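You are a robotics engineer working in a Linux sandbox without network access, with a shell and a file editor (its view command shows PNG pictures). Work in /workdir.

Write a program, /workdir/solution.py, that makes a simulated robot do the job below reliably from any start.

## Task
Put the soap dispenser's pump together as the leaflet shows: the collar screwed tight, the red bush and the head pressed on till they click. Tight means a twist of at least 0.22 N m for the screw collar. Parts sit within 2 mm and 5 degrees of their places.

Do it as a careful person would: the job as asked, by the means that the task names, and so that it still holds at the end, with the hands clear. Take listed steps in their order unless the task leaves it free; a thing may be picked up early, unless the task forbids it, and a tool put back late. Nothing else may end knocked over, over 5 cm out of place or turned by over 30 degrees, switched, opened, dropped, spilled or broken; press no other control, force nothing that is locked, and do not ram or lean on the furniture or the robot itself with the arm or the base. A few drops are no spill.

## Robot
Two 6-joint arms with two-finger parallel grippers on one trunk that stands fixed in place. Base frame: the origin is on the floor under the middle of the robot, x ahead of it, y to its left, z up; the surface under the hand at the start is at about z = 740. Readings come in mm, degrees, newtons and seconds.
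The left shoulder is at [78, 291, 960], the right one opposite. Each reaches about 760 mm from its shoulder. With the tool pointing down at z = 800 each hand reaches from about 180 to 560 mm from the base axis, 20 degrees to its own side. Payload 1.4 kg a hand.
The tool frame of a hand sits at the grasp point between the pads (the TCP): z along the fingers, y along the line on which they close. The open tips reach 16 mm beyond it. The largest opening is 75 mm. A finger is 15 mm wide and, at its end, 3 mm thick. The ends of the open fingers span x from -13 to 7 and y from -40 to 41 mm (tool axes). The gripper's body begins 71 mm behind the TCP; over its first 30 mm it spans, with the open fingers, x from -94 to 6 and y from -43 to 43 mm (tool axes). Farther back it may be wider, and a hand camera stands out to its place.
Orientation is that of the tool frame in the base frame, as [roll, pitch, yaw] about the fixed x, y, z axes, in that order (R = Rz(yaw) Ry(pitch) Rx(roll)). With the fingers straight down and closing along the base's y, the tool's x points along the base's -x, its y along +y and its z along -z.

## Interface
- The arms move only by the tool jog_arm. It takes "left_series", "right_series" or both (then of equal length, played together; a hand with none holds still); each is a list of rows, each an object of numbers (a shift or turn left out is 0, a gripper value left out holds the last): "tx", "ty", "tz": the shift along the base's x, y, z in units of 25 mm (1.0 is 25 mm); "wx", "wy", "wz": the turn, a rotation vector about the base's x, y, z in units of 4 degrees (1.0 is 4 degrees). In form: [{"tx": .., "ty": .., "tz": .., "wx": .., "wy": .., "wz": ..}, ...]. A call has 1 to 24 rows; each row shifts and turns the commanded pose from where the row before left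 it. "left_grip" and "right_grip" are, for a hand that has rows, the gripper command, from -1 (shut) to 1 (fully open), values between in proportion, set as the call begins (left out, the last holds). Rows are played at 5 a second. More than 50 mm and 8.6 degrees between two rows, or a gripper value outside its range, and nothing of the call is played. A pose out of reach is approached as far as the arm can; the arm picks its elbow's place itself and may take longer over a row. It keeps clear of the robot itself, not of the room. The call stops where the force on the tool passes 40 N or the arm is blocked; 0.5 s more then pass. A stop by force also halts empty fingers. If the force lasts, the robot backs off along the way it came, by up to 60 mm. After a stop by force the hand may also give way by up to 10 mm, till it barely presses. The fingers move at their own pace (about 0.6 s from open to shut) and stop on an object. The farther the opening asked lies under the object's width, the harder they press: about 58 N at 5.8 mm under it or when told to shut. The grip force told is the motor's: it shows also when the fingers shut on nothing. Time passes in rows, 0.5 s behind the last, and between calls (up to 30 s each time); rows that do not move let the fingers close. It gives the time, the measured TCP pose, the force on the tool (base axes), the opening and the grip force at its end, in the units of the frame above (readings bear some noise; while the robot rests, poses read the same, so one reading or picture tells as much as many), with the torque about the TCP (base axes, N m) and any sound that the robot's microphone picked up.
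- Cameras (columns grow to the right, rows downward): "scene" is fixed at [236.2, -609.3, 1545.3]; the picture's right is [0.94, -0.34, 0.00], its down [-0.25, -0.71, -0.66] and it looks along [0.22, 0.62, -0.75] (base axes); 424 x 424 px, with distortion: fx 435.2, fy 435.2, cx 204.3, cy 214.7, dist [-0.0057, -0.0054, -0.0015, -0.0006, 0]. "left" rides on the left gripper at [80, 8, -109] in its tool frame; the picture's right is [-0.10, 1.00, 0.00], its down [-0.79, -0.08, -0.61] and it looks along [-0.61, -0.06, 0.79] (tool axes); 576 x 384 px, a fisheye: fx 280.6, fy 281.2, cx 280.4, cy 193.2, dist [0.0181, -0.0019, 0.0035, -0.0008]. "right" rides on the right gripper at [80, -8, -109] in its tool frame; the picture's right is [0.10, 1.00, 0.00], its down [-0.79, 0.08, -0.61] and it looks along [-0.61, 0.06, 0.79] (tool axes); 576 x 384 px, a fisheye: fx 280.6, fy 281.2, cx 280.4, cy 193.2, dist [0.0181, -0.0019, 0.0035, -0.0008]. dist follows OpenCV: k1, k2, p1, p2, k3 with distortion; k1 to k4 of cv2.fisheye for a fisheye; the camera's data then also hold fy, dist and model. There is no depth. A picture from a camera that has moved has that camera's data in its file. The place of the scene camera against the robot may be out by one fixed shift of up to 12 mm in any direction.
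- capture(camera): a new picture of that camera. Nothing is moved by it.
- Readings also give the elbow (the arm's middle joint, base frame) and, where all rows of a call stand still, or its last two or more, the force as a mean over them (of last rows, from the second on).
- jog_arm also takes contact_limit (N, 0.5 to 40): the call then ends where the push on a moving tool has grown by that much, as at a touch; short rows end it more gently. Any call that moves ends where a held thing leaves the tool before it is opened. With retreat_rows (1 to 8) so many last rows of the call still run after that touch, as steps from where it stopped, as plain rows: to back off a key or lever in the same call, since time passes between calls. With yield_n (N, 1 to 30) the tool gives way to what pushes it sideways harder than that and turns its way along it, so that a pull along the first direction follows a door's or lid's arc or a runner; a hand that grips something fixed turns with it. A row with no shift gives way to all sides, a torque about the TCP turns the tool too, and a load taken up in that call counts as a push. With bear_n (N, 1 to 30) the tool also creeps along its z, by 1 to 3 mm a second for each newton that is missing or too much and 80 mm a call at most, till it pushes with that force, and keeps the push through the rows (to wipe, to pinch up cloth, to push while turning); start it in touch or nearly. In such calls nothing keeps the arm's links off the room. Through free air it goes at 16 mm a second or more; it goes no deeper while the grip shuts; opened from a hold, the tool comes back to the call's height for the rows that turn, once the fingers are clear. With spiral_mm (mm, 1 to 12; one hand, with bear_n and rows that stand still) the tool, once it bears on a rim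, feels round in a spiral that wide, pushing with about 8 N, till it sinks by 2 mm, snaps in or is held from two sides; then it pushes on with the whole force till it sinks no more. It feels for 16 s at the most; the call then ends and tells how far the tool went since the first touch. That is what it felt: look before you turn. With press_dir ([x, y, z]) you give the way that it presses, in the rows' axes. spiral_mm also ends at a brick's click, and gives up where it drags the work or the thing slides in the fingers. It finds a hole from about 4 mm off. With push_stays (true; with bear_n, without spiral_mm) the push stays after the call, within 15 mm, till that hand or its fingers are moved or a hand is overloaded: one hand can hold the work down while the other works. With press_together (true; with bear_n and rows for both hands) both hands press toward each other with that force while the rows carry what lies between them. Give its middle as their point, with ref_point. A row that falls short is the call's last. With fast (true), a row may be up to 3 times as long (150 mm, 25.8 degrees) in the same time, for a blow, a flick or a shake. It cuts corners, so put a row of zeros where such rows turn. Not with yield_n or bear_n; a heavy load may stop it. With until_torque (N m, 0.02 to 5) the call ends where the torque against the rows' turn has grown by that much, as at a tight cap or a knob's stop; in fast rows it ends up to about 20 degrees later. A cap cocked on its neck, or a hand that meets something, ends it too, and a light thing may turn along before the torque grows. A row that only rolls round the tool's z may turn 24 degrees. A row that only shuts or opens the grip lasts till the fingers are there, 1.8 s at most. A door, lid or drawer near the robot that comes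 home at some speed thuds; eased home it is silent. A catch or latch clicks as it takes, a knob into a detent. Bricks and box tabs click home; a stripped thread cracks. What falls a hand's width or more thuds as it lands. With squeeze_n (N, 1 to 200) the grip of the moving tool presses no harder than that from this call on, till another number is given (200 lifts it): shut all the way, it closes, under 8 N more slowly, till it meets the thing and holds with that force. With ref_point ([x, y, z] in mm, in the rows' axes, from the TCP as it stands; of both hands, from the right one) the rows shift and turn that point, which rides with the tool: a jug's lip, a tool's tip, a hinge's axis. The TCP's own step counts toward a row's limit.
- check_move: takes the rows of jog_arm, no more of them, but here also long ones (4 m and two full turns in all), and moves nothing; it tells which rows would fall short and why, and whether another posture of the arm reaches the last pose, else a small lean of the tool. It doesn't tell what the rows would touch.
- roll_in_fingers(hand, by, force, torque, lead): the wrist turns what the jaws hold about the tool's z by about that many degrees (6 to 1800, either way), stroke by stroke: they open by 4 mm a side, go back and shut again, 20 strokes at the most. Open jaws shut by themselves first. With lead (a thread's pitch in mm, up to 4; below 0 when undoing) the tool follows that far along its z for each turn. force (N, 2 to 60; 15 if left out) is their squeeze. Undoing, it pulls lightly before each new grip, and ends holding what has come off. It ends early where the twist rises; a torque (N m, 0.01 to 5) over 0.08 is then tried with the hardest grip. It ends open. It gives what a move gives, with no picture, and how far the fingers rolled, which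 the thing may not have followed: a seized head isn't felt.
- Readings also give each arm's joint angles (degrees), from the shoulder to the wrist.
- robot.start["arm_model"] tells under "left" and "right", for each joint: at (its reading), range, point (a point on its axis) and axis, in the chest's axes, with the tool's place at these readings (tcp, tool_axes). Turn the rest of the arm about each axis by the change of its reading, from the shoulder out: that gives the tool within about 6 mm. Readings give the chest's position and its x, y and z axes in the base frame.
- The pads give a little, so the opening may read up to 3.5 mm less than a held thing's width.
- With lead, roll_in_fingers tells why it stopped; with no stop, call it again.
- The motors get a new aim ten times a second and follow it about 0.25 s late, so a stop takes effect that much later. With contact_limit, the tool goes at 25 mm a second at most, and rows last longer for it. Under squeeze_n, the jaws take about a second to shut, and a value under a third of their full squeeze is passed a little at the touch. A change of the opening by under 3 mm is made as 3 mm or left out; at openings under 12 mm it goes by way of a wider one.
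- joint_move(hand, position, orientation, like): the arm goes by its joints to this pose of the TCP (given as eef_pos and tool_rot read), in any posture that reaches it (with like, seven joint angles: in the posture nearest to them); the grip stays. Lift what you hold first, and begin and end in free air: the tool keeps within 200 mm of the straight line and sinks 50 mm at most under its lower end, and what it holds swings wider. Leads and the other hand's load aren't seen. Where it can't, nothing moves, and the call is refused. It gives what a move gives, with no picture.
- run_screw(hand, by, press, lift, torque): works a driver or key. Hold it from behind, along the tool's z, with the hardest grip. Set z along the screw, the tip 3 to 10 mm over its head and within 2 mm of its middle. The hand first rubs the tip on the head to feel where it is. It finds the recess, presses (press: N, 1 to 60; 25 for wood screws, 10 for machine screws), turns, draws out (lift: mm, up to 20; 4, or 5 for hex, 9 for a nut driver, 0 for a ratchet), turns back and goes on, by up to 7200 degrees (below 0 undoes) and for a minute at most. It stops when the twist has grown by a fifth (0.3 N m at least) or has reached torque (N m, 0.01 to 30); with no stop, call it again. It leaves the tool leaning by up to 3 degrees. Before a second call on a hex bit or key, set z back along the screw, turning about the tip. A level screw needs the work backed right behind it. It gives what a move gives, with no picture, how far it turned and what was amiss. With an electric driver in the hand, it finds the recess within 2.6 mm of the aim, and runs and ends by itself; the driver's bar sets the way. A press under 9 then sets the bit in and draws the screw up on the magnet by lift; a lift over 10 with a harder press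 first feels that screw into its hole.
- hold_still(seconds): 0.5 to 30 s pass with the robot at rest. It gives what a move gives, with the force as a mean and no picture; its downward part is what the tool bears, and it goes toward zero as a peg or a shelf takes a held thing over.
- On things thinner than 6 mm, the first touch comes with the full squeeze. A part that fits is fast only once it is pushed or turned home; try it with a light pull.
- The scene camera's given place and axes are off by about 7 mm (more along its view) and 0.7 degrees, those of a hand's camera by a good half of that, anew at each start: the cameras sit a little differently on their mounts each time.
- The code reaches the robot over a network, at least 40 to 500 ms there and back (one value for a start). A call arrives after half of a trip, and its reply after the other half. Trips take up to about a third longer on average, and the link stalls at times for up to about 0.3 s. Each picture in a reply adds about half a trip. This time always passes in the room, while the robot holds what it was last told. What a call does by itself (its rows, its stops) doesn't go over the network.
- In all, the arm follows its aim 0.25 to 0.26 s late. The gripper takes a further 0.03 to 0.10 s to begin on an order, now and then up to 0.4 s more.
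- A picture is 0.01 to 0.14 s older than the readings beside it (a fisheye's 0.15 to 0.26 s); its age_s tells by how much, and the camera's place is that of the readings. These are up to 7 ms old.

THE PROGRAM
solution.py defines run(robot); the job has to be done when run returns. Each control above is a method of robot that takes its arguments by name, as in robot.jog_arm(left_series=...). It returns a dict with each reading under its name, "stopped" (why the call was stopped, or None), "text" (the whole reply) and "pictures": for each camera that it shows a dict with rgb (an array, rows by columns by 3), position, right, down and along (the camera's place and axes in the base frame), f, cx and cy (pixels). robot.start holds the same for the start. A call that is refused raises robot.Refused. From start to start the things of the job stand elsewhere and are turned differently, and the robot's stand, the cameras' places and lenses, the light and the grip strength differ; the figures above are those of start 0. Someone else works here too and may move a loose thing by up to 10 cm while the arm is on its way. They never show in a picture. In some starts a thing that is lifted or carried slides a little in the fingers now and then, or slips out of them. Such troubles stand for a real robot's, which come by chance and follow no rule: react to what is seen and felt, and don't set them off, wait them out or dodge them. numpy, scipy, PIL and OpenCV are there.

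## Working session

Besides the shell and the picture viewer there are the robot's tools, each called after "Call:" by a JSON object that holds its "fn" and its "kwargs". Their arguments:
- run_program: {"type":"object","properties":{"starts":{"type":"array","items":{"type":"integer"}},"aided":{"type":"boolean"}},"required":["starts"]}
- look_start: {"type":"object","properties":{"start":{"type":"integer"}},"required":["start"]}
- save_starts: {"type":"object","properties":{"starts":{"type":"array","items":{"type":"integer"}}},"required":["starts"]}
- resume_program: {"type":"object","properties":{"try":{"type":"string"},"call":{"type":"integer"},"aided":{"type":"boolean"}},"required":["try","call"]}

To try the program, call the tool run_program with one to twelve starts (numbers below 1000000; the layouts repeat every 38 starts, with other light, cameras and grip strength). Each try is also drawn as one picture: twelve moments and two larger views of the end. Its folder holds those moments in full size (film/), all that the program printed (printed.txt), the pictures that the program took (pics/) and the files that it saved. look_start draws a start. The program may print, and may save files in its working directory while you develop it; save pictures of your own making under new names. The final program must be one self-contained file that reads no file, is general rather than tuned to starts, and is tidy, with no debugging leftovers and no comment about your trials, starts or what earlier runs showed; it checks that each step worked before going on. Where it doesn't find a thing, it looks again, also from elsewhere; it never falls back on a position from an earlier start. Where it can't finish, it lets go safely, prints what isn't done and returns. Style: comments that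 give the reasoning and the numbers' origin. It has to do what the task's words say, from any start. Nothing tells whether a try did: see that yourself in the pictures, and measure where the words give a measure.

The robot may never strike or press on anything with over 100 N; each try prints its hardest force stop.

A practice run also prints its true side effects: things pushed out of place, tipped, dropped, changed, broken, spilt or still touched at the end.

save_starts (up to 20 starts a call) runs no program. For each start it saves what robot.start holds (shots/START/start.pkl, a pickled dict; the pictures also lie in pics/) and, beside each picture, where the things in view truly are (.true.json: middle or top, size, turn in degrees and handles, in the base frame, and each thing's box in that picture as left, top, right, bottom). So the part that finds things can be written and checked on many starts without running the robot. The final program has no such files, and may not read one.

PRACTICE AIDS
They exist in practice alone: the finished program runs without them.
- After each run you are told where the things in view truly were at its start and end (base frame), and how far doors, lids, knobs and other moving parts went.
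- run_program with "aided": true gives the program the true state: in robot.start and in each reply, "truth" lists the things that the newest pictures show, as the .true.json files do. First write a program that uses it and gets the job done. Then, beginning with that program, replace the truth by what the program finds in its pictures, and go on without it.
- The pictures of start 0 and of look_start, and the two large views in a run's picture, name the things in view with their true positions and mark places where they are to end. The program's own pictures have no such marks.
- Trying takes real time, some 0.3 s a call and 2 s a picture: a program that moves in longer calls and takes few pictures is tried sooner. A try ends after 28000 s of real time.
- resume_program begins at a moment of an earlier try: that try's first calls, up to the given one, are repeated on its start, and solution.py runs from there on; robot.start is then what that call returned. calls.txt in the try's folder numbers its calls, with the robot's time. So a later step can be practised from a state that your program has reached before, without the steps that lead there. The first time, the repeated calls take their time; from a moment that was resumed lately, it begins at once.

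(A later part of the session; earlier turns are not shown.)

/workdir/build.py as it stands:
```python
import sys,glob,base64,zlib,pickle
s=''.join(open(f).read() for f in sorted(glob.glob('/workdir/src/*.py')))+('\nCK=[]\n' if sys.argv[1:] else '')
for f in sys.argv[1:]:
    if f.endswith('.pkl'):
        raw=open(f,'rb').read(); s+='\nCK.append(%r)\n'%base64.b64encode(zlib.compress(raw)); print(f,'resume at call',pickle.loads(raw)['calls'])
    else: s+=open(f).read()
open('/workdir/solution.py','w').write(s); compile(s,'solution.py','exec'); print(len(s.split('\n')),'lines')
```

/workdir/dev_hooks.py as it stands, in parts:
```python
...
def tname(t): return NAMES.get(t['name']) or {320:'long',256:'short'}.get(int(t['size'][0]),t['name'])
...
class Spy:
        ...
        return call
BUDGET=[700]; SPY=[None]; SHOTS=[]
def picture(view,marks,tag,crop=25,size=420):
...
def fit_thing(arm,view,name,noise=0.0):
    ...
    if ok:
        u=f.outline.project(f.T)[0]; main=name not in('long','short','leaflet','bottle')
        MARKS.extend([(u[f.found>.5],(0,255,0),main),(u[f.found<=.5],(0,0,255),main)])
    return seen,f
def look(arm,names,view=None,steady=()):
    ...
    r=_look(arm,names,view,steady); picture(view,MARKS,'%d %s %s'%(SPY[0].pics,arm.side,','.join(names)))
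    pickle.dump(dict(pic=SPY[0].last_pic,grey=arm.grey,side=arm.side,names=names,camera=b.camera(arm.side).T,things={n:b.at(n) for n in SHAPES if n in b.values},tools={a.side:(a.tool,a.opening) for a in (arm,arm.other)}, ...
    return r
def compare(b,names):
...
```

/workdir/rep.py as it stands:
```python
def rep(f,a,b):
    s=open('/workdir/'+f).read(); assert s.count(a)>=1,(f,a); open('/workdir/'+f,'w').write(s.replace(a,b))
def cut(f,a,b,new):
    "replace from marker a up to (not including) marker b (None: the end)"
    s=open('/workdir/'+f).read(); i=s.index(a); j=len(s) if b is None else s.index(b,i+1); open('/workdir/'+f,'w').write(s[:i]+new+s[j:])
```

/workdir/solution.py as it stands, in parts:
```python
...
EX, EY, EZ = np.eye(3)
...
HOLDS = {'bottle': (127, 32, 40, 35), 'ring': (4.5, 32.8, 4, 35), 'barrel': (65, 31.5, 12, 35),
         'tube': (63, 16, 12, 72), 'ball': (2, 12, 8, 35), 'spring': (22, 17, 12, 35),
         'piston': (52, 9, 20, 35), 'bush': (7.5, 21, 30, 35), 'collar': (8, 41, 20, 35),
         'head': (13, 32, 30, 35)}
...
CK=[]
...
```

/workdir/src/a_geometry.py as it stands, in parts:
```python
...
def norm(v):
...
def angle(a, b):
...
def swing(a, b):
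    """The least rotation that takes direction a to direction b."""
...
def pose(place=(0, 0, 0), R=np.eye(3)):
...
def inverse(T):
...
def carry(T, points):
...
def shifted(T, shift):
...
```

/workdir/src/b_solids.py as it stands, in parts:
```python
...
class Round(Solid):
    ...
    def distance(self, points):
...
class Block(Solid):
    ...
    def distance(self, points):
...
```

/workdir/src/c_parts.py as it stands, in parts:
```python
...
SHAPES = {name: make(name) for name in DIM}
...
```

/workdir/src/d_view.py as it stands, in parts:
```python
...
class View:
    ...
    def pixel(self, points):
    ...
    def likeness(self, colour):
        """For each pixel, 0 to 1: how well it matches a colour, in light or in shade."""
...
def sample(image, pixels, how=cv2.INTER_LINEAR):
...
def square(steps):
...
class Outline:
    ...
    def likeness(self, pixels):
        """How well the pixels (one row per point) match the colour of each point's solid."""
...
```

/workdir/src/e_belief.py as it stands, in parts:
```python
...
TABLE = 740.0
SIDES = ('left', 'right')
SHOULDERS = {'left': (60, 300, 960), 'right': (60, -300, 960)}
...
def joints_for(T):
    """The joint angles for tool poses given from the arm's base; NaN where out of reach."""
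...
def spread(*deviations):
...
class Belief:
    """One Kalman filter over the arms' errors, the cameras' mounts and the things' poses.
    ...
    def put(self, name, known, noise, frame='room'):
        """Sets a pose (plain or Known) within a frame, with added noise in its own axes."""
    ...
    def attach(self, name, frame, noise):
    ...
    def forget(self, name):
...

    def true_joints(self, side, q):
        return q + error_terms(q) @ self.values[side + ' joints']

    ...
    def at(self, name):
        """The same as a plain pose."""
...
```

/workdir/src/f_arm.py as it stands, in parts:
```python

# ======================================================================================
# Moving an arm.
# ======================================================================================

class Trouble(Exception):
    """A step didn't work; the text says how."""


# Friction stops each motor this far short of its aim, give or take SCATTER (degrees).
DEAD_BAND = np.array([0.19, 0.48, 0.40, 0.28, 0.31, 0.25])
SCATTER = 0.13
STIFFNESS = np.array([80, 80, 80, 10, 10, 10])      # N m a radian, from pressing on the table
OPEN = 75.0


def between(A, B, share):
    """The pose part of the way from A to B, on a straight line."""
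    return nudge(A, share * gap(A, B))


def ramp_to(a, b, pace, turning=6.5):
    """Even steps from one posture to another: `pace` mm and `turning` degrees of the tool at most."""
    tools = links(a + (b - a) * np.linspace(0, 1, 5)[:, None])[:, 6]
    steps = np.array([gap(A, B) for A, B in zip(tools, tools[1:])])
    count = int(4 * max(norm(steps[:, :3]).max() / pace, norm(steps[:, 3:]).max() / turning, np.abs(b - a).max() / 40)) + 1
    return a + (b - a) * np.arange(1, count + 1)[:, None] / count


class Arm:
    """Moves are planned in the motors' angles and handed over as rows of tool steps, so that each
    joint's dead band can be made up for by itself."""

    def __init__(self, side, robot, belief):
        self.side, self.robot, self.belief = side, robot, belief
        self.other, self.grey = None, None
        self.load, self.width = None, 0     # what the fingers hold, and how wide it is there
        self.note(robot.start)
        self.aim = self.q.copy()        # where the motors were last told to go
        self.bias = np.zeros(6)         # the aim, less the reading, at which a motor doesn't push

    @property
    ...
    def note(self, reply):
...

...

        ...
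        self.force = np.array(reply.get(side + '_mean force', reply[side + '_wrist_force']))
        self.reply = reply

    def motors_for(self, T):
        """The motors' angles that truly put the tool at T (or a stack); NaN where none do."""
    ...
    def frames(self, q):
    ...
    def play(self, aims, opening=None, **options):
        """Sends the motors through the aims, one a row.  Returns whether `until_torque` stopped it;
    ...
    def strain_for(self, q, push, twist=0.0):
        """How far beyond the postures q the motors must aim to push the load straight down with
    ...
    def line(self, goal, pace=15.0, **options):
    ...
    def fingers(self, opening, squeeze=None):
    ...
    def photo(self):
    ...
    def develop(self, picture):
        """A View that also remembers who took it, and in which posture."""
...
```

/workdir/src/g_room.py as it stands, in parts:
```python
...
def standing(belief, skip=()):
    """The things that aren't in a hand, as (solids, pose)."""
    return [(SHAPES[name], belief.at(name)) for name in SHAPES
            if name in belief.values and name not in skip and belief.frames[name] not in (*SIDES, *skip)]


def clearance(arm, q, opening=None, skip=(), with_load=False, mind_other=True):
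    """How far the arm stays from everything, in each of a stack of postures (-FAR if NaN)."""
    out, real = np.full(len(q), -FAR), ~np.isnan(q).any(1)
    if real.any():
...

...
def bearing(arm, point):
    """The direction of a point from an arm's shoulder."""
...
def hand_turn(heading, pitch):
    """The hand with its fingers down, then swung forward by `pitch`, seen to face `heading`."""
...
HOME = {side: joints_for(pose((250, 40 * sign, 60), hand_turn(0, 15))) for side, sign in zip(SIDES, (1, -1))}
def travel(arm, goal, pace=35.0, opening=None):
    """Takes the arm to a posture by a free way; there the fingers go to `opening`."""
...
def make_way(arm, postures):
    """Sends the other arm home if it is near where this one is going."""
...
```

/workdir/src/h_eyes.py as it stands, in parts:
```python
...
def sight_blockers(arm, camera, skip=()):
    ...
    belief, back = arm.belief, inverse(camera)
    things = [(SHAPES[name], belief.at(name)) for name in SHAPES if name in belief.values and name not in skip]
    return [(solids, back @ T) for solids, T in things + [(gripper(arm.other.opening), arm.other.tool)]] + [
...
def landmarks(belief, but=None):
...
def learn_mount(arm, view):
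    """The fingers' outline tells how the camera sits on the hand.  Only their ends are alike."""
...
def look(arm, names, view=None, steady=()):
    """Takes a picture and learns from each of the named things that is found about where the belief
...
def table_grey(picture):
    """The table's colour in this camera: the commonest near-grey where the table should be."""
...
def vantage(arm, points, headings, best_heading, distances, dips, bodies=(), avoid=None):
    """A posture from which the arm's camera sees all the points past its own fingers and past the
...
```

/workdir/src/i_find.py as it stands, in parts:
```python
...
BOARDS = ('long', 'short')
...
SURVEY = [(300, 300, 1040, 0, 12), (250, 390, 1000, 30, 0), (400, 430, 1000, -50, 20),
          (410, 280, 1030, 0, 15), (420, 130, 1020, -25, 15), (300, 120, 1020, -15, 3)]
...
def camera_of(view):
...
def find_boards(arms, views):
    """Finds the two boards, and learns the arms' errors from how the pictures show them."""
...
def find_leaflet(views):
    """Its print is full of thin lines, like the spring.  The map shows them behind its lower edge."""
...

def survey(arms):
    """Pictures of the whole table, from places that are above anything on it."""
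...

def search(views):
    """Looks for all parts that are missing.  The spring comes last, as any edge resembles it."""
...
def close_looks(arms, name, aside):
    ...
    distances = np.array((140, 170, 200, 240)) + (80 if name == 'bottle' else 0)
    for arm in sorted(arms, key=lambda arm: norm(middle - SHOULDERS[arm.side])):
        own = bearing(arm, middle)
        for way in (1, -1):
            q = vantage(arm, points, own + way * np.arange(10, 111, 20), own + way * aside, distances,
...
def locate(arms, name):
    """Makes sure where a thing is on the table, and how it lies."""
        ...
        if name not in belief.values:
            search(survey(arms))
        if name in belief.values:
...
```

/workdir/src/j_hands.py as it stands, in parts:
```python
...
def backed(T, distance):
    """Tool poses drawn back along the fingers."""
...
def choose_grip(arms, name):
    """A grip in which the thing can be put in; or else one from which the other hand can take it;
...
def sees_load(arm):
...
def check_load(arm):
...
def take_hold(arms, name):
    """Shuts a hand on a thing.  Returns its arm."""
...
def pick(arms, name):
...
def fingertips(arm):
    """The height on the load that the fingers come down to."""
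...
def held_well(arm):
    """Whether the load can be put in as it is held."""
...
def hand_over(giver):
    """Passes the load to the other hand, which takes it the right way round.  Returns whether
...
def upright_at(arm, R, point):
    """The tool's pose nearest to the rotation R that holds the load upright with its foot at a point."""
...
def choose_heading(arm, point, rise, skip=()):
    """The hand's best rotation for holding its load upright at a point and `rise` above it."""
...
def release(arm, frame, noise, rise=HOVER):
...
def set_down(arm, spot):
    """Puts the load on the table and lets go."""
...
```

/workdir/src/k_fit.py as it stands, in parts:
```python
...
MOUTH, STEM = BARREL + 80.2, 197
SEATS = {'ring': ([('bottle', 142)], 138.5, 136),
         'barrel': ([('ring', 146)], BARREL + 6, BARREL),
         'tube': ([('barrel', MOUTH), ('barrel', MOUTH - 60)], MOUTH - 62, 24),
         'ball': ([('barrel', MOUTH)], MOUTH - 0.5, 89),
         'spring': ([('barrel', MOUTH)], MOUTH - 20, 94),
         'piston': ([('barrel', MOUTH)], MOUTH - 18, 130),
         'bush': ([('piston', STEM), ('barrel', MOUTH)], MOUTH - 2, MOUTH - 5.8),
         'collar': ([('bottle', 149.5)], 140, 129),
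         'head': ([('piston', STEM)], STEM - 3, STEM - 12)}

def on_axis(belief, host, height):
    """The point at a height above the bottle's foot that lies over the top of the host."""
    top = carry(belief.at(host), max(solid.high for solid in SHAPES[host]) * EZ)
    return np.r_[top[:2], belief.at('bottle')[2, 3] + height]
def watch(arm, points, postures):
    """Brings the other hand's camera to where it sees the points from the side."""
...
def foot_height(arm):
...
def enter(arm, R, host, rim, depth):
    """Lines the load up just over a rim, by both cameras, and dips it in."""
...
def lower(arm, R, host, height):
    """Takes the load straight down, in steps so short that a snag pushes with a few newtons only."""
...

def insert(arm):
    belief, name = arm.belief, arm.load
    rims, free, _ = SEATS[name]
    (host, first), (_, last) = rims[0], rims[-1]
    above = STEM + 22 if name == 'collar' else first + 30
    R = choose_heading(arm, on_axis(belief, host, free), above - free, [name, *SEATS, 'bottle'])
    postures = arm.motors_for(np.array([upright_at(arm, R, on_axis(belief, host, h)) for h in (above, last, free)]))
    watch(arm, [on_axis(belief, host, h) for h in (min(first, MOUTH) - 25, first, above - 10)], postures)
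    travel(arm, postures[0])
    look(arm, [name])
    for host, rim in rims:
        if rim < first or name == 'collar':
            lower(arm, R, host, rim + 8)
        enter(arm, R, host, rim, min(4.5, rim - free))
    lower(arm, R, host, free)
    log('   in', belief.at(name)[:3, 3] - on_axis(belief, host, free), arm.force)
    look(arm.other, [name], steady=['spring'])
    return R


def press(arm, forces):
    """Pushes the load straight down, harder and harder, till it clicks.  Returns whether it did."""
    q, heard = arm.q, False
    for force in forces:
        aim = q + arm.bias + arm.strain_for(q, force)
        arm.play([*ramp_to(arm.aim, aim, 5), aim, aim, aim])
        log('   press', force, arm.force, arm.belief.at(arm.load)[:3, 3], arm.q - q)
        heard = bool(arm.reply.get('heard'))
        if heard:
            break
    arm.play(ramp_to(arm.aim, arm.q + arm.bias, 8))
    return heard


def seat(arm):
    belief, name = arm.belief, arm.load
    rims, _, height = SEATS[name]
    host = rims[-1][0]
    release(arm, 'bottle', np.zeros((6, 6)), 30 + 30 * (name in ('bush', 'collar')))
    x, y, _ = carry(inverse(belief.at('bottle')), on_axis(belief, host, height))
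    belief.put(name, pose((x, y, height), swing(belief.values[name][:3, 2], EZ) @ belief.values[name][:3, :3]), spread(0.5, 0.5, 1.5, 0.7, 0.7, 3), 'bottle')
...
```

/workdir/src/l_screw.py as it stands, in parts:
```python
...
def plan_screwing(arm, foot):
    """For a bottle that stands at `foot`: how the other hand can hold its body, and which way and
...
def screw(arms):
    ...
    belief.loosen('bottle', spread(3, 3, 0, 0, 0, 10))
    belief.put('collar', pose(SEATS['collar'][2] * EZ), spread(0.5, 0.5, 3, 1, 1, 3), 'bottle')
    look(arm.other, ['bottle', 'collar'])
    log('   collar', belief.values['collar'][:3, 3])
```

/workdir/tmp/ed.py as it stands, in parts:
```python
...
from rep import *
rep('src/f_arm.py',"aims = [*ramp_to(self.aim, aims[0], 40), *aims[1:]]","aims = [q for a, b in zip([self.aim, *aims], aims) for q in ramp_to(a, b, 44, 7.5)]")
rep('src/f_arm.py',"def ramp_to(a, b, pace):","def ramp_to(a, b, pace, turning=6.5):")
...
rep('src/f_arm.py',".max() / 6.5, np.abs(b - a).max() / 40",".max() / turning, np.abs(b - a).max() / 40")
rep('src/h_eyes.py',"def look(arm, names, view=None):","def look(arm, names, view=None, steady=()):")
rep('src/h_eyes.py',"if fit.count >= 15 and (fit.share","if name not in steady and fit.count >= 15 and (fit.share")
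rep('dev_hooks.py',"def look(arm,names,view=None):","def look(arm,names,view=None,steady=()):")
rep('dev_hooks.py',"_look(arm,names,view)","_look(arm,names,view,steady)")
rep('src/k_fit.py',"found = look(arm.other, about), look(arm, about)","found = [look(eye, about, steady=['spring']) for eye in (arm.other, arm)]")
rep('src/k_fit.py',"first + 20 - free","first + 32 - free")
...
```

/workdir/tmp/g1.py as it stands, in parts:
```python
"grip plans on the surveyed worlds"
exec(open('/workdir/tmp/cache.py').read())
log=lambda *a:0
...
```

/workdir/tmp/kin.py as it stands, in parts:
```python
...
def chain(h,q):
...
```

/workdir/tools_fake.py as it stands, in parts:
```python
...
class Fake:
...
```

```bash
cd /workdir && python3 - <<'EOF'
from rep import rep,cut
rep('src/e_belief.py','''    def true_joints(self, side, q):''','''    def chain(self, name):
        """A thing's name, then those of the frames that it moves with; the last is None if it is lost."""
        return [name] if name in (*SIDES, 'room', None) else [name, *self.chain(self.frames.get(name))]

    def true_joints(self, side, q):''')
cut('src/g_room.py','''    return [(SHAPES[name], belief.at(name)) for name in SHAPES
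''','''

def clearance''','''    return [(SHAPES[name], belief.at(name)) for name in SHAPES if {None, *SIDES, *skip}.isdisjoint(belief.chain(name))]
''')
rep('src/h_eyes.py',"for name in SHAPES if name in belief.values and name not in skip]","for name in SHAPES if belief.chain(name)[-1] and name not in skip]")
rep('src/f_arm.py',"        self.reply = reply\n","        self.clicked |= 'snap' in str(reply.get('heard'))\n        self.reply = reply\n")
rep('src/f_arm.py',"        self.other, self.grey = None, None\n","        self.other, self.grey, self.clicked = None, None, False\n")
f='src/k_fit.py'
cut(f,"def insert(arm):",None,'''def insert(arm):
    """Brings the load over the bottle and as far in as the fingers can take it."""
    belief, name = arm.belief, arm.load
    rims, free, _ = SEATS[name]
    (host, first), (_, last) = rims[0], rims[-1]
    above = STEM + 22 if name == 'collar' else first + 30
    R = choose_heading(arm, on_axis(belief, host, free), above - free, [name, 'bottle'])
    postures = arm.motors_for(np.array([upright_at(arm, R, on_axis(belief, host, h)) for h in (above, last, free)]))
    watch(arm, [on_axis(belief, host, h) for h in (min(first, MOUTH) - 25, first, above - 10)], postures)
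    if not look(arm.other, ['bottle'])['bottle']:
        raise Trouble('the bottle is not where it was')
    travel(arm, postures[0])
    check_load(arm)
    for host, rim in rims:
        if rim < first or name == 'collar':
            lower(arm, R, host, rim + 8)
        if not held_well(arm):
            raise Trouble('the %s has slid in the fingers' % name)
        # Fingers that came down farther on the part than they should would meet the rim.
        stop = free + max(HOLDS[name][0] - 0.5 - fingertips(arm), 0)
        enter(arm, R, host, rim, min(4.5, rim - stop))
    lower(arm, R, host, stop)
    log('   in', belief.at(name)[:3, 3] - on_axis(belief, host, free), arm.force)
    look(arm.other, [name], steady=['spring'])


def press(arm):
    """Pushes the load straight down, harder and harder, till it clicks."""
    q = arm.q
    for force in (4, 8, 12, 16, 20, 25, 30):
        if not arm.clicked:
            aim = q + arm.bias + arm.strain_for(q, force)
            arm.play([*ramp_to(arm.aim, aim, 5), aim, aim, aim])
            log('   press', force, arm.force, arm.belief.at(arm.load)[:3, 3], arm.q - q)
    arm.play(ramp_to(arm.aim, arm.q + arm.bias, 8))


def stand_on_axis(belief, name, height, play):
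    """Takes it that a part stands upright over its host, `play` mm about a height."""
    R = (inverse(belief.at('bottle')) @ belief.at(name))[:3, :3]
    x, y, _ = carry(inverse(belief.at('bottle')), on_axis(belief, SEATS[name][0][-1][0], height))
    belief.put(name, pose((x, y, height), swing(R[:, 2], EZ) @ R), spread(0.6, 0.6, play, 1.5, 1.5, 5), 'bottle')


def peer(arms, name):
    """Looks straight down the barrel's bore.  Returns whether a part shows at its place there."""
    belief = arms[0].belief
    mouth, top = on_axis(belief, 'barrel', MOUTH), on_axis(belief, 'barrel', SEATS[name][2] + SHAPES[name][0].high)
    for arm in arms:
        own = bearing(arm, mouth)
        q = vantage(arm, np.array([mouth, top]), own + np.arange(-60, 61, 20), own, (150, 180), (90,))
        if q is not None:
            make_way(arm, q[None])
            travel(arm, q, opening=OPEN)
            view = arm.photo()
            look(arm, ['barrel', 'bottle'], view)
            spots = on_axis(belief, 'barrel', top[2] - TABLE) + np.c_[square(np.arange(-3, 4)), [0] * 49]
            pixels = view.pixel(carry(inverse(camera_of(view)), spots))
            share = sample(view.likeness(SHAPES[name][0].colour), pixels[None]).mean()
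            log('   peer', name, share, sample(view.rgb, pixels[None])[0].mean(0))
            return name == 'spring' or share > 0.2
    raise Trouble('no place to look down the barrel from')


def seated(arm, name):
    """Whether a part that this arm has left over the bottle sits in its place.  If it shows elsewhere
    on the bottle, the belief has it there; if it shows nowhere, it is forgotten."""
    belief, (_, free, seat) = arm.belief, SEATS[name]
    sunk = name in ('tube', 'ball', 'spring')
    stand_on_axis(belief, name, free if sunk else (2 * seat + free) / 3, 1.5 if sunk else (free - seat) / 2)
    found = [look(eye, ['bottle', name], steady=['spring'])[name] for eye in (arm.other, arm)]
    height, tilt = belief.values[name][2, 3], angle(belief.at(name)[:3, 2], EZ)
    log('   seated', name, found, belief.values[name][:3, 3], 'tilt %.1f' % tilt)
    if sunk and not all(found):
        stand_on_axis(belief, name, seat, 0.5)
        if peer([arm, arm.other], name):
            return True
    if not (all if sunk else any)(found):
        belief.forget(name)
        return False
    return not sunk and (arm.clicked or height < seat + SLIGHT[name] and tilt < 6)
''')
rep(f,"'collar': ([('bottle', 149.5)], 140, 129),","'collar': ([('bottle', 149.5)], 140, 135),")
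rep(f,"\n\ndef on_axis(","\nSLIGHT = {'ring': 2, 'barrel': 2.5, 'piston': 3, 'bush': 0.8, 'collar': 3, 'head': 1.2}\n\n\ndef on_axis(")
rep('src/l_screw.py',"pose(SEATS['collar'][2] * EZ)","pose(129 * EZ)")
f='src/i_find.py'
cut(f,"def survey(arms):","def search(views):",'''def survey(arms, aside=0):
    """Pictures of the whole table, from places that are above anything on it.  `aside` turns them all."""
    views = []
    for arm, mirror in zip(arms, (1, -1)):
        travel(arm.other, HOME[arm.other.side])
        for x, y, z, heading, pitch in SURVEY:
            T = pose(np.subtract((x, mirror * y, z), SHOULDERS[arm.side]), hand_turn(mirror * (heading + aside), pitch))
            travel(arm, joints_for(T), opening=None if arm.load else OPEN)
            views.append(arm.photo())
            if not arm.load:
                learn_mount(arm, views[-1])
            look(arm, landmarks(arm.belief), views[-1])
    return views


''')
rep(f,"    for arm in sorted(arms, key=lambda arm: norm(middle - SHOULDERS[arm.side])):\n        own = bearing(arm, middle)\n        for way in (1, -1):","    for arm in sorted(arms, key=lambda arm: norm(middle - SHOULDERS[arm.side])):\n        own = bearing(arm, middle)\n        for way in (1, -1) * (not arm.load):")
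rep(f,"            search(survey(arms))","            search(survey(arms, (aside - 35) / 3))")
open('src/m_job.py','w').write('''

# ======================================================================================
# The job.
# ======================================================================================

def get_bearings(arms):
    """Finds the boards, the leaflet and the parts."""
    views = []
    for arm in arms:
        picture = arm.robot.start['pictures'][arm.side]
        arm.grey = table_grey(picture)
        views.append(arm.develop(picture))
        learn_mount(arm, views[-1])
    for aside in (0, 12, -12):
        views += survey(arms, aside)
        try:
            find_boards(arms, views)
        except Trouble:
            continue
        arms[0].belief.put('leaflet', find_leaflet(views), spread(5, 25, 0.1, 0.1, 0.1, 2))
        return search(views)
    raise Trouble('the drying boards are not to be found')


def gaps_at(belief, spots, names):
    """How far each spot on the table is from the nearest of the things."""
    points = np.insert(spots, 2, TABLE + 6, -1)
    return np.min([solid.distance(carry(inverse(belief.at(name)), points)) for name in names
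                   if belief.frames.get(name) == 'room' for solid in SHAPES[name]] + [np.full(len(spots), 999)], 0)


def free_spot(arm):
    """A place in easy reach with room all round, well away from the bottle."""
    spots = square(np.arange(-400, 501, 10.0))
    spots = spots[(spots[:, 0] > 290) & (np.abs(spots[:, 1]) < 400)]
    cost = (norm(spots - (370, 0.7 * SHOULDERS[arm.side][1])) + 5 * np.maximum(70 - gaps_at(arm.belief, spots, SHAPES), 0)
            + 5 * np.maximum(120 - gaps_at(arm.belief, spots, ['bottle']), 0))
    return spots[cost.argmin()]


def station_costs(belief, spots):
    """The bottle is best stood midway between the arms, where both hands reach it from many sides,
    with room for them between it and the boards and parts."""
    boards, parts = gaps_at(belief, spots, BOARDS), gaps_at(belief, spots, SEATS)
    return (norm((spots - (350, 0)) * (1, 1.3)) + 3 * np.maximum(75 - parts, 0) + 2 * np.maximum(60 - boards, 0)
            + 1000 * (boards < 38) + 1000 * (parts < 40))


def choose_station(arms):
    """Where the pump is to be put together, or None if the bottle stands well enough as it is."""
    belief = arms[0].belief
    T = belief.at('bottle')
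    spots = np.vstack([T[:2, 3], square(np.arange(-140, 141, 10.0)) + (420, 0)])
    cost = station_costs(belief, spots)
    cost[0] += -50 if belief.frames['bottle'] == 'room' and T[2, 2] > 0.99 and T[2, 3] < TABLE + 4 else np.inf
    for _ in range(12):
        k = cost.argmin()
        plans = [plan_screwing(arm, np.r_[spots[k], TABLE])[0] for arm in arms]
        log('station', spots[k], cost[k], plans)
        if min(plans) < 9:
            return spots[k] if k else None
        cost[norm(spots - spots[k]) < 25] = np.inf
    raise Trouble('no room on the table to work on the bottle')


def holder(arms):
    return next((arm for arm in arms if arm.load), None)


def take(arms, name):
    """The arm that holds a thing fit to be put in.  It is picked up and passed on as need be."""
    belief = arms[0].belief
    for _ in range(6):
        arm = holder(arms)
        if arm is None:
            if belief.frames.get(name) != 'bottle':
                locate(arms, name)
            arm = pick(arms, name)
        seen = sees_load(arm)
        if seen and held_well(arm):
            return arm
        if not (seen and hand_over(arm)):
            set_down(arm, free_spot(arm))
    raise Trouble('the %s is not to be held the right way' % name)


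def place_bottle(arms):
    """Returns whether the bottle stands where both hands can work on it; if not, moves it there."""
    if not holder(arms):
        locate(arms, 'bottle')
    spot = choose_station(arms)
    if spot is not None:
        set_down(take(arms, 'bottle'), spot)
    return spot is None


def put_in(arms, name):
    """One go at putting a part in, from wherever it is.  Returns whether it then sits in its place."""
    belief, pressed = arms[0].belief, name in ('bush', 'head')
    for arm in arms:
        arm.clicked = False
    if pressed and belief.frames.get(name) == 'bottle' and belief.values[name][2, 3] < SEATS[name][1] + 1.5:
        arm = take_hold(arms, name)
    else:
        arm = take(arms, name)
        insert(arm)
    if pressed:
        press(arm)
    release(arm, 'bottle', np.zeros((6, 6)), 60 if name in ('bush', 'collar') else 30)
    return seated(arm, name)


def back_off(arm):
    """Takes a hand out of touch.  One with a load goes straight up; an empty one opens first."""
    belief = arm.belief
    arm.play([arm.q + arm.bias] * 4)
    if arm.load and arm.opening < min(arm.width / 2, arm.width - 4):
        log('   lost', arm.load, arm.opening)
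        belief.attach(arm.load, 'room', 0)
        arm.load = None
    if arm.load:
        over = belief.chain('bottle')[-1] == 'room' and norm(belief.at(arm.load)[:2, 3] - belief.at('bottle')[:2, 3]) < 25
        rise = (STEM + 15 if 'piston' in belief.chain('piston') else MOUTH + 15) - foot_height(arm) if over else 15
        arm.line(shifted(arm.tool, max(rise, 5) * EZ))
    elif clearance(arm, arm.q[None])[0] < 12:
        arm.fingers(min(arm.opening + 12, OPEN))
        arm.line(backed(arm.tool, 30))


def recover(arms):
    for arm in arms:
        try:
            back_off(arm)
        except Trouble:
            pass


def persist(arms, what, step, *details):
    """Does a step till it has worked, backing off after each trouble."""
    for _ in range(8):
        try:
            if step(arms, *details):
                return
        except Trouble as trouble:
            log('TROUBLE', what, trouble)
            recover(arms)
    raise Trouble(what + ' failed')


def run(robot):
    belief = Belief(SHAPES)
    arms = [Arm(side, robot, belief) for side in SIDES]
    arms[0].other, arms[1].other = arms[1], arms[0]
    get_bearings(arms)
    persist(arms, 'bottle', place_bottle)
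    for name in SEATS:
        persist(arms, name, put_in, name)
        if name == 'collar':
            persist(arms, 'screw', screw)
    for arm in arms:
        travel(arm, HOME[arm.side], opening=OPEN)
''')
rep('src/l_screw.py',"    log('   collar', belief.values['collar'][:3, 3])\n","    log('   collar', belief.values['collar'][:3, 3])\n    return True\n")
EOF
cat > tmp/s1.py <<'EOF'
"station choice and grips with the bottle at the station"
exec(open('/workdir/tmp/cache.py').read())
from tools_truth import truth
for s in range(int(sys.argv[1]),38,2):
    robot,b,arms=fake_world(s); t0=time.time(); print(s,end=' ')
    for t in truth(s).values():
        n=tname(t)
        if n not in b.values and n in SHAPES: b.put(n,pose([*t['centre'][:2],740]),spread(1,1,1,1,1,1))
    log=lambda *a:print(a[1],'%.0f'%a[2],np.round(a[3],1),end='; ')
    try: spot=choose_station(arms)
    except Trouble as e: print(e); continue
    if spot is None: print('STAY',end=' ')
    else: b.put('bottle',pose([*spot,740]),0)
    log=lambda *a:0
    for n in SEATS:
        try: g=choose_grip(arms,n); print('%.0f'%g.cost,end=' ')
        except Trouble as e: print(n,'NONE',end=' ')
        b.forget(n)
    print('%.0fs'%(time.time()-t0),flush=True)
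EOF
export OMP_NUM_THREADS=1; (python3 tmp/s1.py 0 > tmp/o0.txt 2>&1 & python3 tmp/s1.py 1 > tmp/o1.txt 2>&1; wait); cat tmp/o0.txt tmp/o1.txt
```

```text
0 [320.   0.] 31 [3.6 3.1]; 3 4 2 2 5 2 3 2 4 9s
2 [340.   0.] 10 [3.2 3.6]; 2 3 2 2 2 2 2 4 3 10s
4 [340.   0.] 14 [3.7 3.7]; 3 3 2 3 2 2 4 3 2 9s
6 [350.   0.] 0 [6.7 3.6]; 3 4 2 3 3 2 2 2 2 8s
8 [290. -30.] 72 [3.4 3.1]; 3 2 2 2 2 2 2 2 3 7s
10 [456.   7.] 56 [4.3 6.7]; STAY 5 2 2 Traceback (most recent call last):
  File "/workdir/tmp/s1.py", line 16, in <module>
    try: g=choose_grip(arms,n); print('%.0f'%g.cost,end=' ')
           ~~~~~~~~~~~^^^^^^^^
  File "/workdir/src/j_hands.py", line 97, in choose_grip
    uphill = np.degrees(np.arctan2(*belief.at(name)[2, 1::-1]))
                                    ~~~~~~~~~^^^^^^
  File "/workdir/src/e_belief.py", line 169, in at
    return self.at(self.frames[name]) @ self.values[name]
                   ~~~~~~~~~~~^^^^^^
KeyError: 'ball'
1 [350.   0.] 0 [3.2 3.3]; 2 2 3 2 3 3 5 2 3 7s
3 [350.   0.] 0 [3.2 3.6]; 2 3 2 2 4 2 4 2 7 6s
5 [310. -10.] 44 [3.7 8.1]; 2 2 2 3 2 2 2 4 2 8s
7 [300.   0.] 50 [5. 3.]; 4 2 2 Traceback (most recent call last):
  File "/workdir/tmp/s1.py", line 16, in <module>
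    try: g=choose_grip(arms,n); print('%.0f'%g.cost,end=' ')
           ~~~~~~~~~~~^^^^^^^^
  File "/workdir/src/j_hands.py", line 97, in choose_grip
    uphill = np.degrees(np.arctan2(*belief.at(name)[2, 1::-1]))
                                    ~~~~~~~~~^^^^^^
  File "/workdir/src/e_belief.py", line 169, in at
    return self.at(self.frames[name]) @ self.values[name]
                   ~~~~~~~~~~~^^^^^^
KeyError: 'ball'
```

```bash
cd /workdir && df -h . | tail -1 && du -sh runs && python3 - <<'EOF'
from rep import rep,cut
rep('dev_hooks.py',"pickle.dump(dict(pic=SPY[0].last_pic,grey","pickle.dump(dict(grey")
rep('dev_hooks.py',"BUDGET=[700]","BUDGET=[2500]")
rep('dev_hooks.py',"    if ok:\n        u=f.outline","    if ok and MARKS is not None:\n        u=f.outline")
open('dev_run.py','w').write('''
import traceback, base64, zlib
def checkpoint(arms,tag):
    b=arms[0].belief
    pickle.dump(dict(b=b.__dict__,tag=tag,calls=SPY[0].calls,pics=SPY[0].pics,truth=SPY[0].truth,
        arms=[{k:v for k,v in a.__dict__.items() if k not in('robot','belief','other','reply')} for a in arms]),open('ck_%s.pkl'%tag,'wb'))
    log('CHECKPOINT',tag,'call',SPY[0].calls,'real %.0f cpu %.0f'%(time.time()-SPY[0].t0,time.process_time()))
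def restore(arms):
    robot=SPY[0]; b=arms[0].belief
    d=min([pickle.loads(zlib.decompress(base64.b64decode(c))) for c in CK],key=lambda d:sum(np.abs(d['b']['motors'][s]-b.motors[s]).sum() for s in SIDES))
    robot.calls,robot.pics=d['calls'],d['pics']; robot.truth={**d['truth'],**robot.truth}; b.__dict__.update(d['b'])
    for a,s in zip(arms,d['arms']): a.__dict__.update(s)
    WAIT[0]=d['tag']
WAIT=[None]; STOP=[None]
_get_bearings,_persist,_run,_locate,_seated=get_bearings,persist,run,locate,seated
def get_bearings(arms):
    if CK: restore(arms)
    else: _get_bearings(arms); compare(arms[0].belief,list(SHAPES))
def persist(arms,what,step,*details):
    tag=what.split()[-1] if step is not screw else 'screw'
    if WAIT[0] not in (None,tag): return
    WAIT[0]=None; checkpoint(arms,tag)
    if tag==STOP[0]: raise SystemError('stop at '+tag)
    _persist(arms,what,step,*details)
def locate(arms,name):
    _locate(arms,name); compare(arms[0].belief,[name])
def seated(arm,name):
    r=_seated(arm,name); log('SEATED',name,r); compare(arm.belief,[name,'bottle']); return r
def run(robot):
    SPY[0]=Spy(robot)
    try: _run(SPY[0])
    except Exception: log(traceback.format_exc()); print('FAILED',traceback.format_exc()[-160:])
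    log('time',time.time()-SPY[0].t0,'calls',SPY[0].calls,'cpu',time.process_time())
''')
EOF
sed -i "s/    for n in SEATS:\$/    for n in [n for n in SEATS if n in b.values]:/" tmp/s1.py; python3 build.py dev_hooks.py dev_run.py; python3 -m pyflakes solution.py 2>/dev/null | head
```

```text
/dev/vda        252G  3.5G   78G   5% /
1.6G	runs
2516 lines
```

Call:
{"fn": "run_program", "kwargs": {"starts": [4,8], "aided": true}}

```text
start 4: the program ran to its end; ended at 1865 s after 1161 calls; force stops 0; side effects: none; picture: runs/041_start4/film.png
truly, at the start (base frame, mm): soap dispenser middle [516.0, -29.0, 811.0], turned 96.0 degrees; seal ring middle [569.0, -213.0, 745.0], turned 28.0 degrees; pump barrel middle [554.0, 174.0, 780.0], turned 119.0 degrees; dip tube middle [448.0, -413.0, 789.0], turned -83.0 degrees; valve ball middle [354.0, 80.0, 746.0], turned 103.0 degrees; pump spring middle [379.0, -86.0, 758.0], turned -132.0 degrees; pump piston middle [441.0, -350.0, 785.0], turned -83.0 degrees; guide bush middle [436.0, 31.0, 747.0], turned 68.0 degrees; screw collar middle [559.0, -126.0, 751.0], turned -116.0 degrees; pump head middle [478.0, 106.0, 765.0], turned 52.0 degrees; drying board middle [434.0, -286.0, 777.0], turned -83.0 degrees; drying board middle [436.0, 173.0, 771.0], turned -88.0 degrees
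truly, at the end (base frame, mm): soap dispenser middle [329.0, 1.0, 811.0], turned 110.0 degrees; seal ring middle [329.0, 0.0, 881.0], turned 80.0 degrees; pump barrel middle [329.0, 0.0, 858.0], turned 82.0 degrees; pump spring middle [379.0, -86.0, 758.0], turned -132.0 degrees; pump piston middle [441.0, -349.0, 785.0], turned -84.0 degrees; guide bush middle [436.0, 31.0, 747.0], turned 68.0 degrees; screw collar middle [559.0, -126.0, 751.0], turned -116.0 degrees; pump head middle [478.0, 106.0, 765.0], turned 52.0 degrees; drying board middle [436.0, 173.0, 771.0], turned -88.0 degrees; drying board middle [433.0, -286.0, 777.0], turned -84.0 degrees
FAILED *details)
    ~~~~~~~~^^^^^^^^^^^^^^^^^^^^^^^^^
  File "solution.py", line 2401, in persist
    raise Trouble(what + ' failed')
<run_path>.Trouble: ball failed

start 8: the program ran to its end; ended at 301 s after 165 calls; force stops 0; side effects: none; picture: runs/041_start8/film.png
truly, at the start (base frame, mm): soap dispenser middle [549.0, 10.0, 811.0], turned 177.0 degrees; seal ring middle [552.0, -155.0, 745.0], turned -140.0 degrees; pump barrel middle [445.0, 340.0, 780.0], turned 176.0 degrees; dip tube middle [455.0, -298.0, 789.0], turned -90.0 degrees; valve ball middle [382.0, 198.0, 746.0], turned 35.0 degrees; pump spring middle [390.0, -325.0, 758.0], turned 102.0 degrees; pump piston middle [455.0, -234.0, 785.0], turned -90.0 degrees; guide bush middle [431.0, 37.0, 747.0], turned 168.0 degrees; screw collar middle [368.0, 25.0, 751.0], turned -78.0 degrees; pump head middle [545.0, 217.0, 753.0], turned -34.0 degrees; drying board middle [474.0, 196.0, 771.0], turned -92.0 degrees; drying board middle [455.0, -170.0, 777.0], turned -90.0 degrees
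truly, at the end (base frame, mm): soap dispenser middle [290.0, -36.0, 811.0], turned -159.0 degrees; seal ring middle [289.0, -36.0, 881.0], turned -107.0 degrees; pump barrel middle [289.0, -36.0, 858.0], turned -122.0 degrees; dip tube middle [455.0, -298.0, 789.0], turned -90.0 degrees; valve ball middle [382.0, 198.0, 746.0], turned 35.0 degrees; pump spring middle [390.0, -325.0, 758.0], turned 102.0 degrees; pump piston middle [455.0, -234.0, 785.0], turned -90.0 degrees; guide bush middle [431.0, 37.0, 747.0], turned 168.0 degrees; screw collar middle [368.0, 25.0, 751.0], turned -78.0 degrees; pump head middle [545.0, 217.0, 753.0], turned -34.0 degrees; drying board middle [455.0, -170.0, 777.0], turned -90.0 degrees; drying board middle [474.0, 196.0, 771.0], turned -92.0 degrees; leaflet middle [721.0, 5.0, 873.0], turned -87.0 degrees
FAILED *details)
    ~~~~~~~~^^^^^^^^^^^^^^^^^^^^^^^^^
  File "solution.py", line 2401, in persist
    raise Trouble(what + ' failed')
<run_path>.Trouble: tube failed
```

```bash
cd /workdir && cat lg.sh; grep -v -E "^      (fit|try)|look #" runs/041_start8/log.txt | cut -c1-200 | head -120
```

```text
#!/bin/bash
# lg.sh run start frompattern
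sed -n "/$3/,\$p" /workdir/runs/$1*_start$2/log.txt | grep -v "share 0.00\|fit long\|fit short" | sed 's/\[ */[/; s/  */ /g' | awk '/look #/{printf "\n%s%s", $2, substr($3,1,1); next} /^ fit/{printf " %s %s %s s%s;", $2,$3,$5,$7; next} {printf "\n%s", $0}' | grep -v "^ *File\|^ *[~^]" | cut -c1-${4:-200}; echo
rough 0.7513812154696132
rough 0.9432336543335023
support long 0.767879772655668
support long 0.8972784195159935
support short 0.8555894433338912
support short 0.9551227425815328
leaflet 0.24158494 0.8198909011576432
   search bottle 0.98 [539.92  11.93 740.15] 0.0
   search barrel 0.93 [435.94 343.6  740.31] 0.0
   search collar 0.94 [357.26  27.42 740.16] 0.0
   search head 0.94 [542.72 230.86 740.04] 0.0
   search ring 0.92 [ 543.09 -152.96  739.99] 0.0
   search bush 0.92 [420.46  39.37 739.98] 0.0
   search ball 0.79 [371.41 201.33 739.88] 0.0
   search tube 0.92 [ 445.68 -295.36  752.43] 2.0
   search piston 0.82 [ 448.22 -232.24  752.36] 2.0
   search spring 1.04 [ 382.93 -322.79  740.15] 1.0
      ring    belief [ 543.09 -152.93  745.  ] tilt 0.0 sd [2.   2.   0.49] truth [552.0, -155.0, 745.0] 0 [740.0, 750.0]
      barrel  belief [435.66 343.65 780.02] tilt 0.0 sd [2.   2.   0.49] truth [445.0, 340.0, 780.0] 0 [740.0, 820.0]
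      tube    belief [ 446.77 -295.88  787.41] tilt 2.0 sd [2.34 2.34 2.  ] truth [455.0, -298.0, 789.0] 0 [754.0, 824.0]
      ball    belief [371.41 201.33 745.91] tilt 0.0 sd [2.   2.   0.49] truth [382.0, 198.0, 746.0] 0 [740.0, 752.0]
      spring  belief [ 382.78 -322.85  758.01] tilt 0.0 sd [2.   2.   0.49] truth [390.0, -325.0, 758.0] 0 [740.0, 776.0]
      piston  belief [ 447.3  -232.02  785.72] tilt 1.6 sd [2.31 2.31 0.54] truth [455.0, -234.0, 785.0] 0 [752.0, 819.0]
      bush    belief [420.48  39.41 747.5 ] tilt 0.0 sd [2.   2.   0.49] truth [431.0, 37.0, 747.0] 0 [740.0, 755.0]
      collar  belief [357.23  27.41 751.41] tilt 0.0 sd [2.   2.   0.49] truth [368.0, 25.0, 751.0] 0 [740.0, 763.0]
      head    belief [535.59 219.94 753.  ] tilt 0.0 sd [2.   2.   0.49] truth [545.0, 217.0, 753.0] 0 [740.0, 765.0]
      bottle  belief [539.95  11.78 811.01] tilt 0.0 sd [2.   2.   0.49] truth [549.0, 10.0, 811.0] 0 [740.0, 882.0]
      long    belief [ 445.01 -168.46  776.99] tilt 0.2 sd [4.82 5.63 0.1 ] truth [455.0, -170.0, 777.0] 0 [740.0, 814.0]
      short   belief [464.41 199.44 771.01] tilt 0.2 sd [4.9  5.73 0.1 ] truth [474.0, 196.0, 771.0] 0 [740.0, 802.0]
      leaflet belief [619.53   2.27 873.03] tilt 0.2 sd [ 5.  25.   0.1] truth [721.0, 5.0, 873.0] 0 [740.0, 1005.0]
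CHECKPOINT bottle call 26 real 64 cpu 46
   locate bottle 2 0.78
      bottle  belief [539.54  13.6  811.08] tilt 0.0 sd [1.88 1.88 0.48] truth [549.0, 10.0, 811.0] 0 [740.0, 882.0]
station [280. -30.] 80.1311425102625 [np.float64(3.932997986019855), np.float64(3.4777677961237106)]
   locate bottle 2 0.78
      bottle  belief [540.2   13.62 811.02] tilt 0.0 sd [2.   2.   0.49] truth [549.0, 10.0, 811.0] 0 [740.0, 882.0]
grasp bottle right cost 4.3 opening 46 pitch 35
   at grip True [-0.01  0.03 -0.32 -0.07  0.05 -0.55]
   shut 32.2 37.1
   in hand bottle lean 35 tips 126.0 opening 32.2 [ 78.17   0.18 119.12]
   down [279.65 -30.89 740.91] tilt 0 [-0.3 -1.2  4.3]
   locate bottle 2 0.98
      bottle  belief [280.29 -31.45 811.05] tilt 0.0 sd [1.3  1.38 0.48] truth [290.0, -36.0, 811.0] 0 [740.0, 882.0]
station [280.28 -31.44] 30.81803703160743 [np.float64(3.9214255413942842), np.float64(3.5247081340473727)]
CHECKPOINT ring call 65 real 126 cpu 60
   locate ring 2 0.94
      ring    belief [ 541.29 -151.58  745.01] tilt 0.0 sd [1.24 1.28 0.46] truth [552.0, -155.0, 745.0] 0 [740.0, 750.0]
grasp ring right cost 2.6 opening 21 pitch 15
   at grip True [ 0.32 -0.17  0.19 -0.22  0.58 -0.4 ]
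   shut 6.2 31.9
   in hand ring lean 16 tips 4.6 opening 6.2 [  3.39 -12.45  20.93]
   in hand ring lean 16 tips 4.9 opening 6.2 [  3.16 -12.54  21.26]
   lined up True [0.51 0.51 3.25] tilt 0.4
   dipped [-0.33 -0.39 -2.81] [-1.8 -1.7  0.1]
   in [-0.33 -0.39  0.69] [-1.8 -1.7  0.1]
   seated ring [True, True] [  0.78   0.28 136.72] tilt 0.6
SEATED ring True
      ring    belief [279.93 -31.6  882.61] tilt 0.6 sd [1.17 1.2  0.49] truth [290.0, -37.0, 881.0] 0 [876.0, 886.0]
      bottle  belief [279.05 -31.84 811.89] tilt 0.1 sd [1.08 1.28 0.4 ] truth [290.0, -36.0, 811.0] 0 [740.0, 882.0]
CHECKPOINT barrel call 107 real 176 cpu 71
   locate barrel 2 0.96
      barrel  belief [436.81 344.92 780.06] tilt 0.0 sd [1.49 0.93 0.45] truth [445.0, 340.0, 780.0] 0 [740.0, 820.0]
grasp barrel left cost 2.0 opening 45.5 pitch 5
   at grip True [ 0.24 -0.01 -0.63  0.26  0.13 -0.95]
   shut 30.2 11.1
   in hand barrel lean 5 tips 62.4 opening 30.2 [-9.02  0.16 77.58]
   in hand barrel lean 5 tips 62.0 opening 30.2 [-8.89  0.13 77.14]
   lined up True [ 0.65 -0.65  3.69] tilt 0.3
   dipped [ 0.23 -0.35 -4.29] [-0.8  0.8 -0.7]
   lower [ 0.2   0.88 -4.55] [ 3.6 -2.8 -0.3]
   lower [-0.04  1.38 -1.44] [ 1.8 -2.6  0.7]
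   lower [-0.33  1.1  -0.63] [ 0.7 -1.4  0.5]
   lower [0.07 0.44 1.97] [ 0.2 -0.8  2. ]
   lower [-0.02  0.49  0.93] [ 1.3 -0.4  0.9]
   in [-0.02  0.49  3.43] [ 1.3 -0.4  0.9]
   seated barrel [True, True] [ 0.39  0.16 78.96] tilt 0.6
SEATED barrel True
      barrel  belief [278.8  -31.57 860.03] tilt 0.6 sd [1.09 1.13 0.55] truth [289.0, -36.0, 858.0] 0 [818.0, 898.0]
      bottle  belief [278.84 -31.79 812.07] tilt 0.0 sd [1.   1.08 0.37] truth [290.0, -36.0, 811.0] 0 [740.0, 882.0]
CHECKPOINT tube call 149 real 232 cpu 83
TROUBLE tube no free way for the right arm
TROUBLE tube no free way for the right arm
TROUBLE tube no free way for the right arm
TROUBLE tube no free way for the right arm
TROUBLE tube no free way for the right arm
TROUBLE tube no free way for the right arm
TROUBLE tube no free way for the right arm
TROUBLE tube no free way for the right arm
Traceback (most recent call last):
  File "solution.py", line 2513, in run
    try: _run(SPY[0])
         ~~~~^^^^^^^^
  File "solution.py", line 2411, in run
    persist(arms, name, put_in, name)
    ~~~~~~~^^^^^^^^^^^^^^^^^^^^^^^^^^
  File "solution.py", line 2506, in persist
    _persist(arms,what,step,*details)
    ~~~~~~~~^^^^^^^^^^^^^^^^^^^^^^^^^
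  File "solution.py", line 2401, in persist
    raise Trouble(what + ' failed')
<run_path>.Trouble: tube failed

time 283.24249291419983 calls 165 cpu 116.092931503
```

```bash
cd /workdir && grep -E "TROUBLE|CHECK|SEATED|peer|seated|time|locate" runs/041_start4/log.txt | cut -c1-200 | head -70
```

```text
CHECKPOINT bottle call 26 real 67 cpu 47
   locate bottle 2 0.98
   locate bottle 2 0.95
TROUBLE bottle the right arm fell short of its aim
   locate bottle 2 0.99
CHECKPOINT ring call 73 real 138 cpu 61
   locate ring 2 0.95
   seated ring [True, True] [  0.12   0.63 136.46] tilt 0.1
SEATED ring True
CHECKPOINT barrel call 140 real 221 cpu 71
   locate barrel 2 0.93
TROUBLE barrel the right arm fell short of its aim
   seated barrel [True, True] [-0.6   0.15 77.95] tilt 0.6
SEATED barrel True
CHECKPOINT tube call 189 real 291 cpu 87
TROUBLE tube the right arm fell short of its aim
   locate tube 2 0.92
   seated tube [False, False] [-0.2  -0.31 95.8 ] tilt 0.0
   peer tube 0.44021025 [12.23  8.71  2.24]
SEATED tube True
CHECKPOINT ball call 258 real 373 cpu 97
   locate ball 2 0.88
   seated ball [False, False] [ -0.35  -0.92 157.3 ] tilt 0.0
   peer ball 0.0 [9.82 9.34 9.69]
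SEATED ball False
TROUBLE ball the right arm fell short of its aim
TROUBLE ball the ball is not to be found
TROUBLE ball the ball is not to be found
TROUBLE ball the ball is not to be found
TROUBLE ball the ball is not to be found
TROUBLE ball the ball is not to be found
TROUBLE ball the ball is not to be found
time 1257.0181641578674 calls 1161 cpu 263.174475392
```

```bash
cd /workdir && grep -B3 -A2 -E "SHORT" runs/041_start4/log.txt | grep -v "  fit" | cut -c1-250; grep -B6 -E "peer" runs/041_start4/log.txt | grep -E "look|peer"; ls runs/041_start4/pics | sed -n '1,6p'; grep -A16 "CHECKPOINT tube" runs/041_start8/log.txt | cut -c1-200
```

```text
   at grip True [-0.6   0.53  0.01  0.1   0.05  1.17]
   shut 32.1 36.5
SHORT right [29.72 36.8  75.02 34.66 -0.31  4.52] [29.73 38.42 75.62 35.85 -0.47  4.52] [  9.28  -7.47 101.18  71.42   2.3    8.98]
TROUBLE bottle the right arm fell short of its aim
station [330.   0.] 20.708801537654182 [np.float64(4.143124449941891), np.float64(3.6155529114399934)]
--
   look #48 left call 157
   in hand barrel lean 15 tips 64.3 opening 31.3 [21.04 -0.55 78.  ]
SHORT right [ 33.63 -20.53 140.73  29.21 -56.87 -50.55] [ 31.54 -18.15 138.61  30.89 -60.76 -49.92] [-14.51  54.5   54.12  55.47  -1.61  -6.12]
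TROUBLE barrel the right arm fell short of its aim
   look #49 left call 162
--
SHORT right [-20.35  44.56  71.49  56.57   1.34  28.34] [-18.78  46.41  69.68  59.15   3.3   26.71] [-48.29  23.51  85.6   53.68  -0.44  -4.19]
TROUBLE tube the right arm fell short of its aim
   look #60 right call 196
--
   ! 367 jog_arm None | right hand out of reach, approached as far as the arm can: row 1 (row 1: joint 4 at its end (1 is at the shoulder); short by 6.0 mm and 2.0 degrees)
SHORT right [ 3.27 14.33 76.2  74.47 -0.45 -1.67] [-21.73  24.7   66.66  87.6  -20.91 -72.46] [  8.59  -7.69 102.12  70.78   2.19   8.2 ]
TROUBLE ball the right arm fell short of its aim
   look #129 left call 372
   look #79 right call 258
   peer tube 0.44021025 [12.23  8.71  2.24]
   look #95 left call 294
   peer ball 0.0 [9.82 9.34 9.69]
000_left.json
000_left.png
000_right.json
000_right.png
000_scene.json
000_scene.png
CHECKPOINT tube call 149 real 232 cpu 83
TROUBLE tube no free way for the right arm
TROUBLE tube no free way for the right arm
TROUBLE tube no free way for the right arm
TROUBLE tube no free way for the right arm
TROUBLE tube no free way for the right arm
TROUBLE tube no free way for the right arm
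TROUBLE tube no free way for the right arm
TROUBLE tube no free way for the right arm
Traceback (most recent call last):
  File "solution.py", line 2513, in run
    try: _run(SPY[0])
         ~~~~^^^^^^^^
  File "solution.py", line 2411, in run
    persist(arms, name, put_in, name)
    ~~~~~~~^^^^^^^^^^^^^^^^^^^^^^^^^^
  File "solution.py", line 2506, in persist
```

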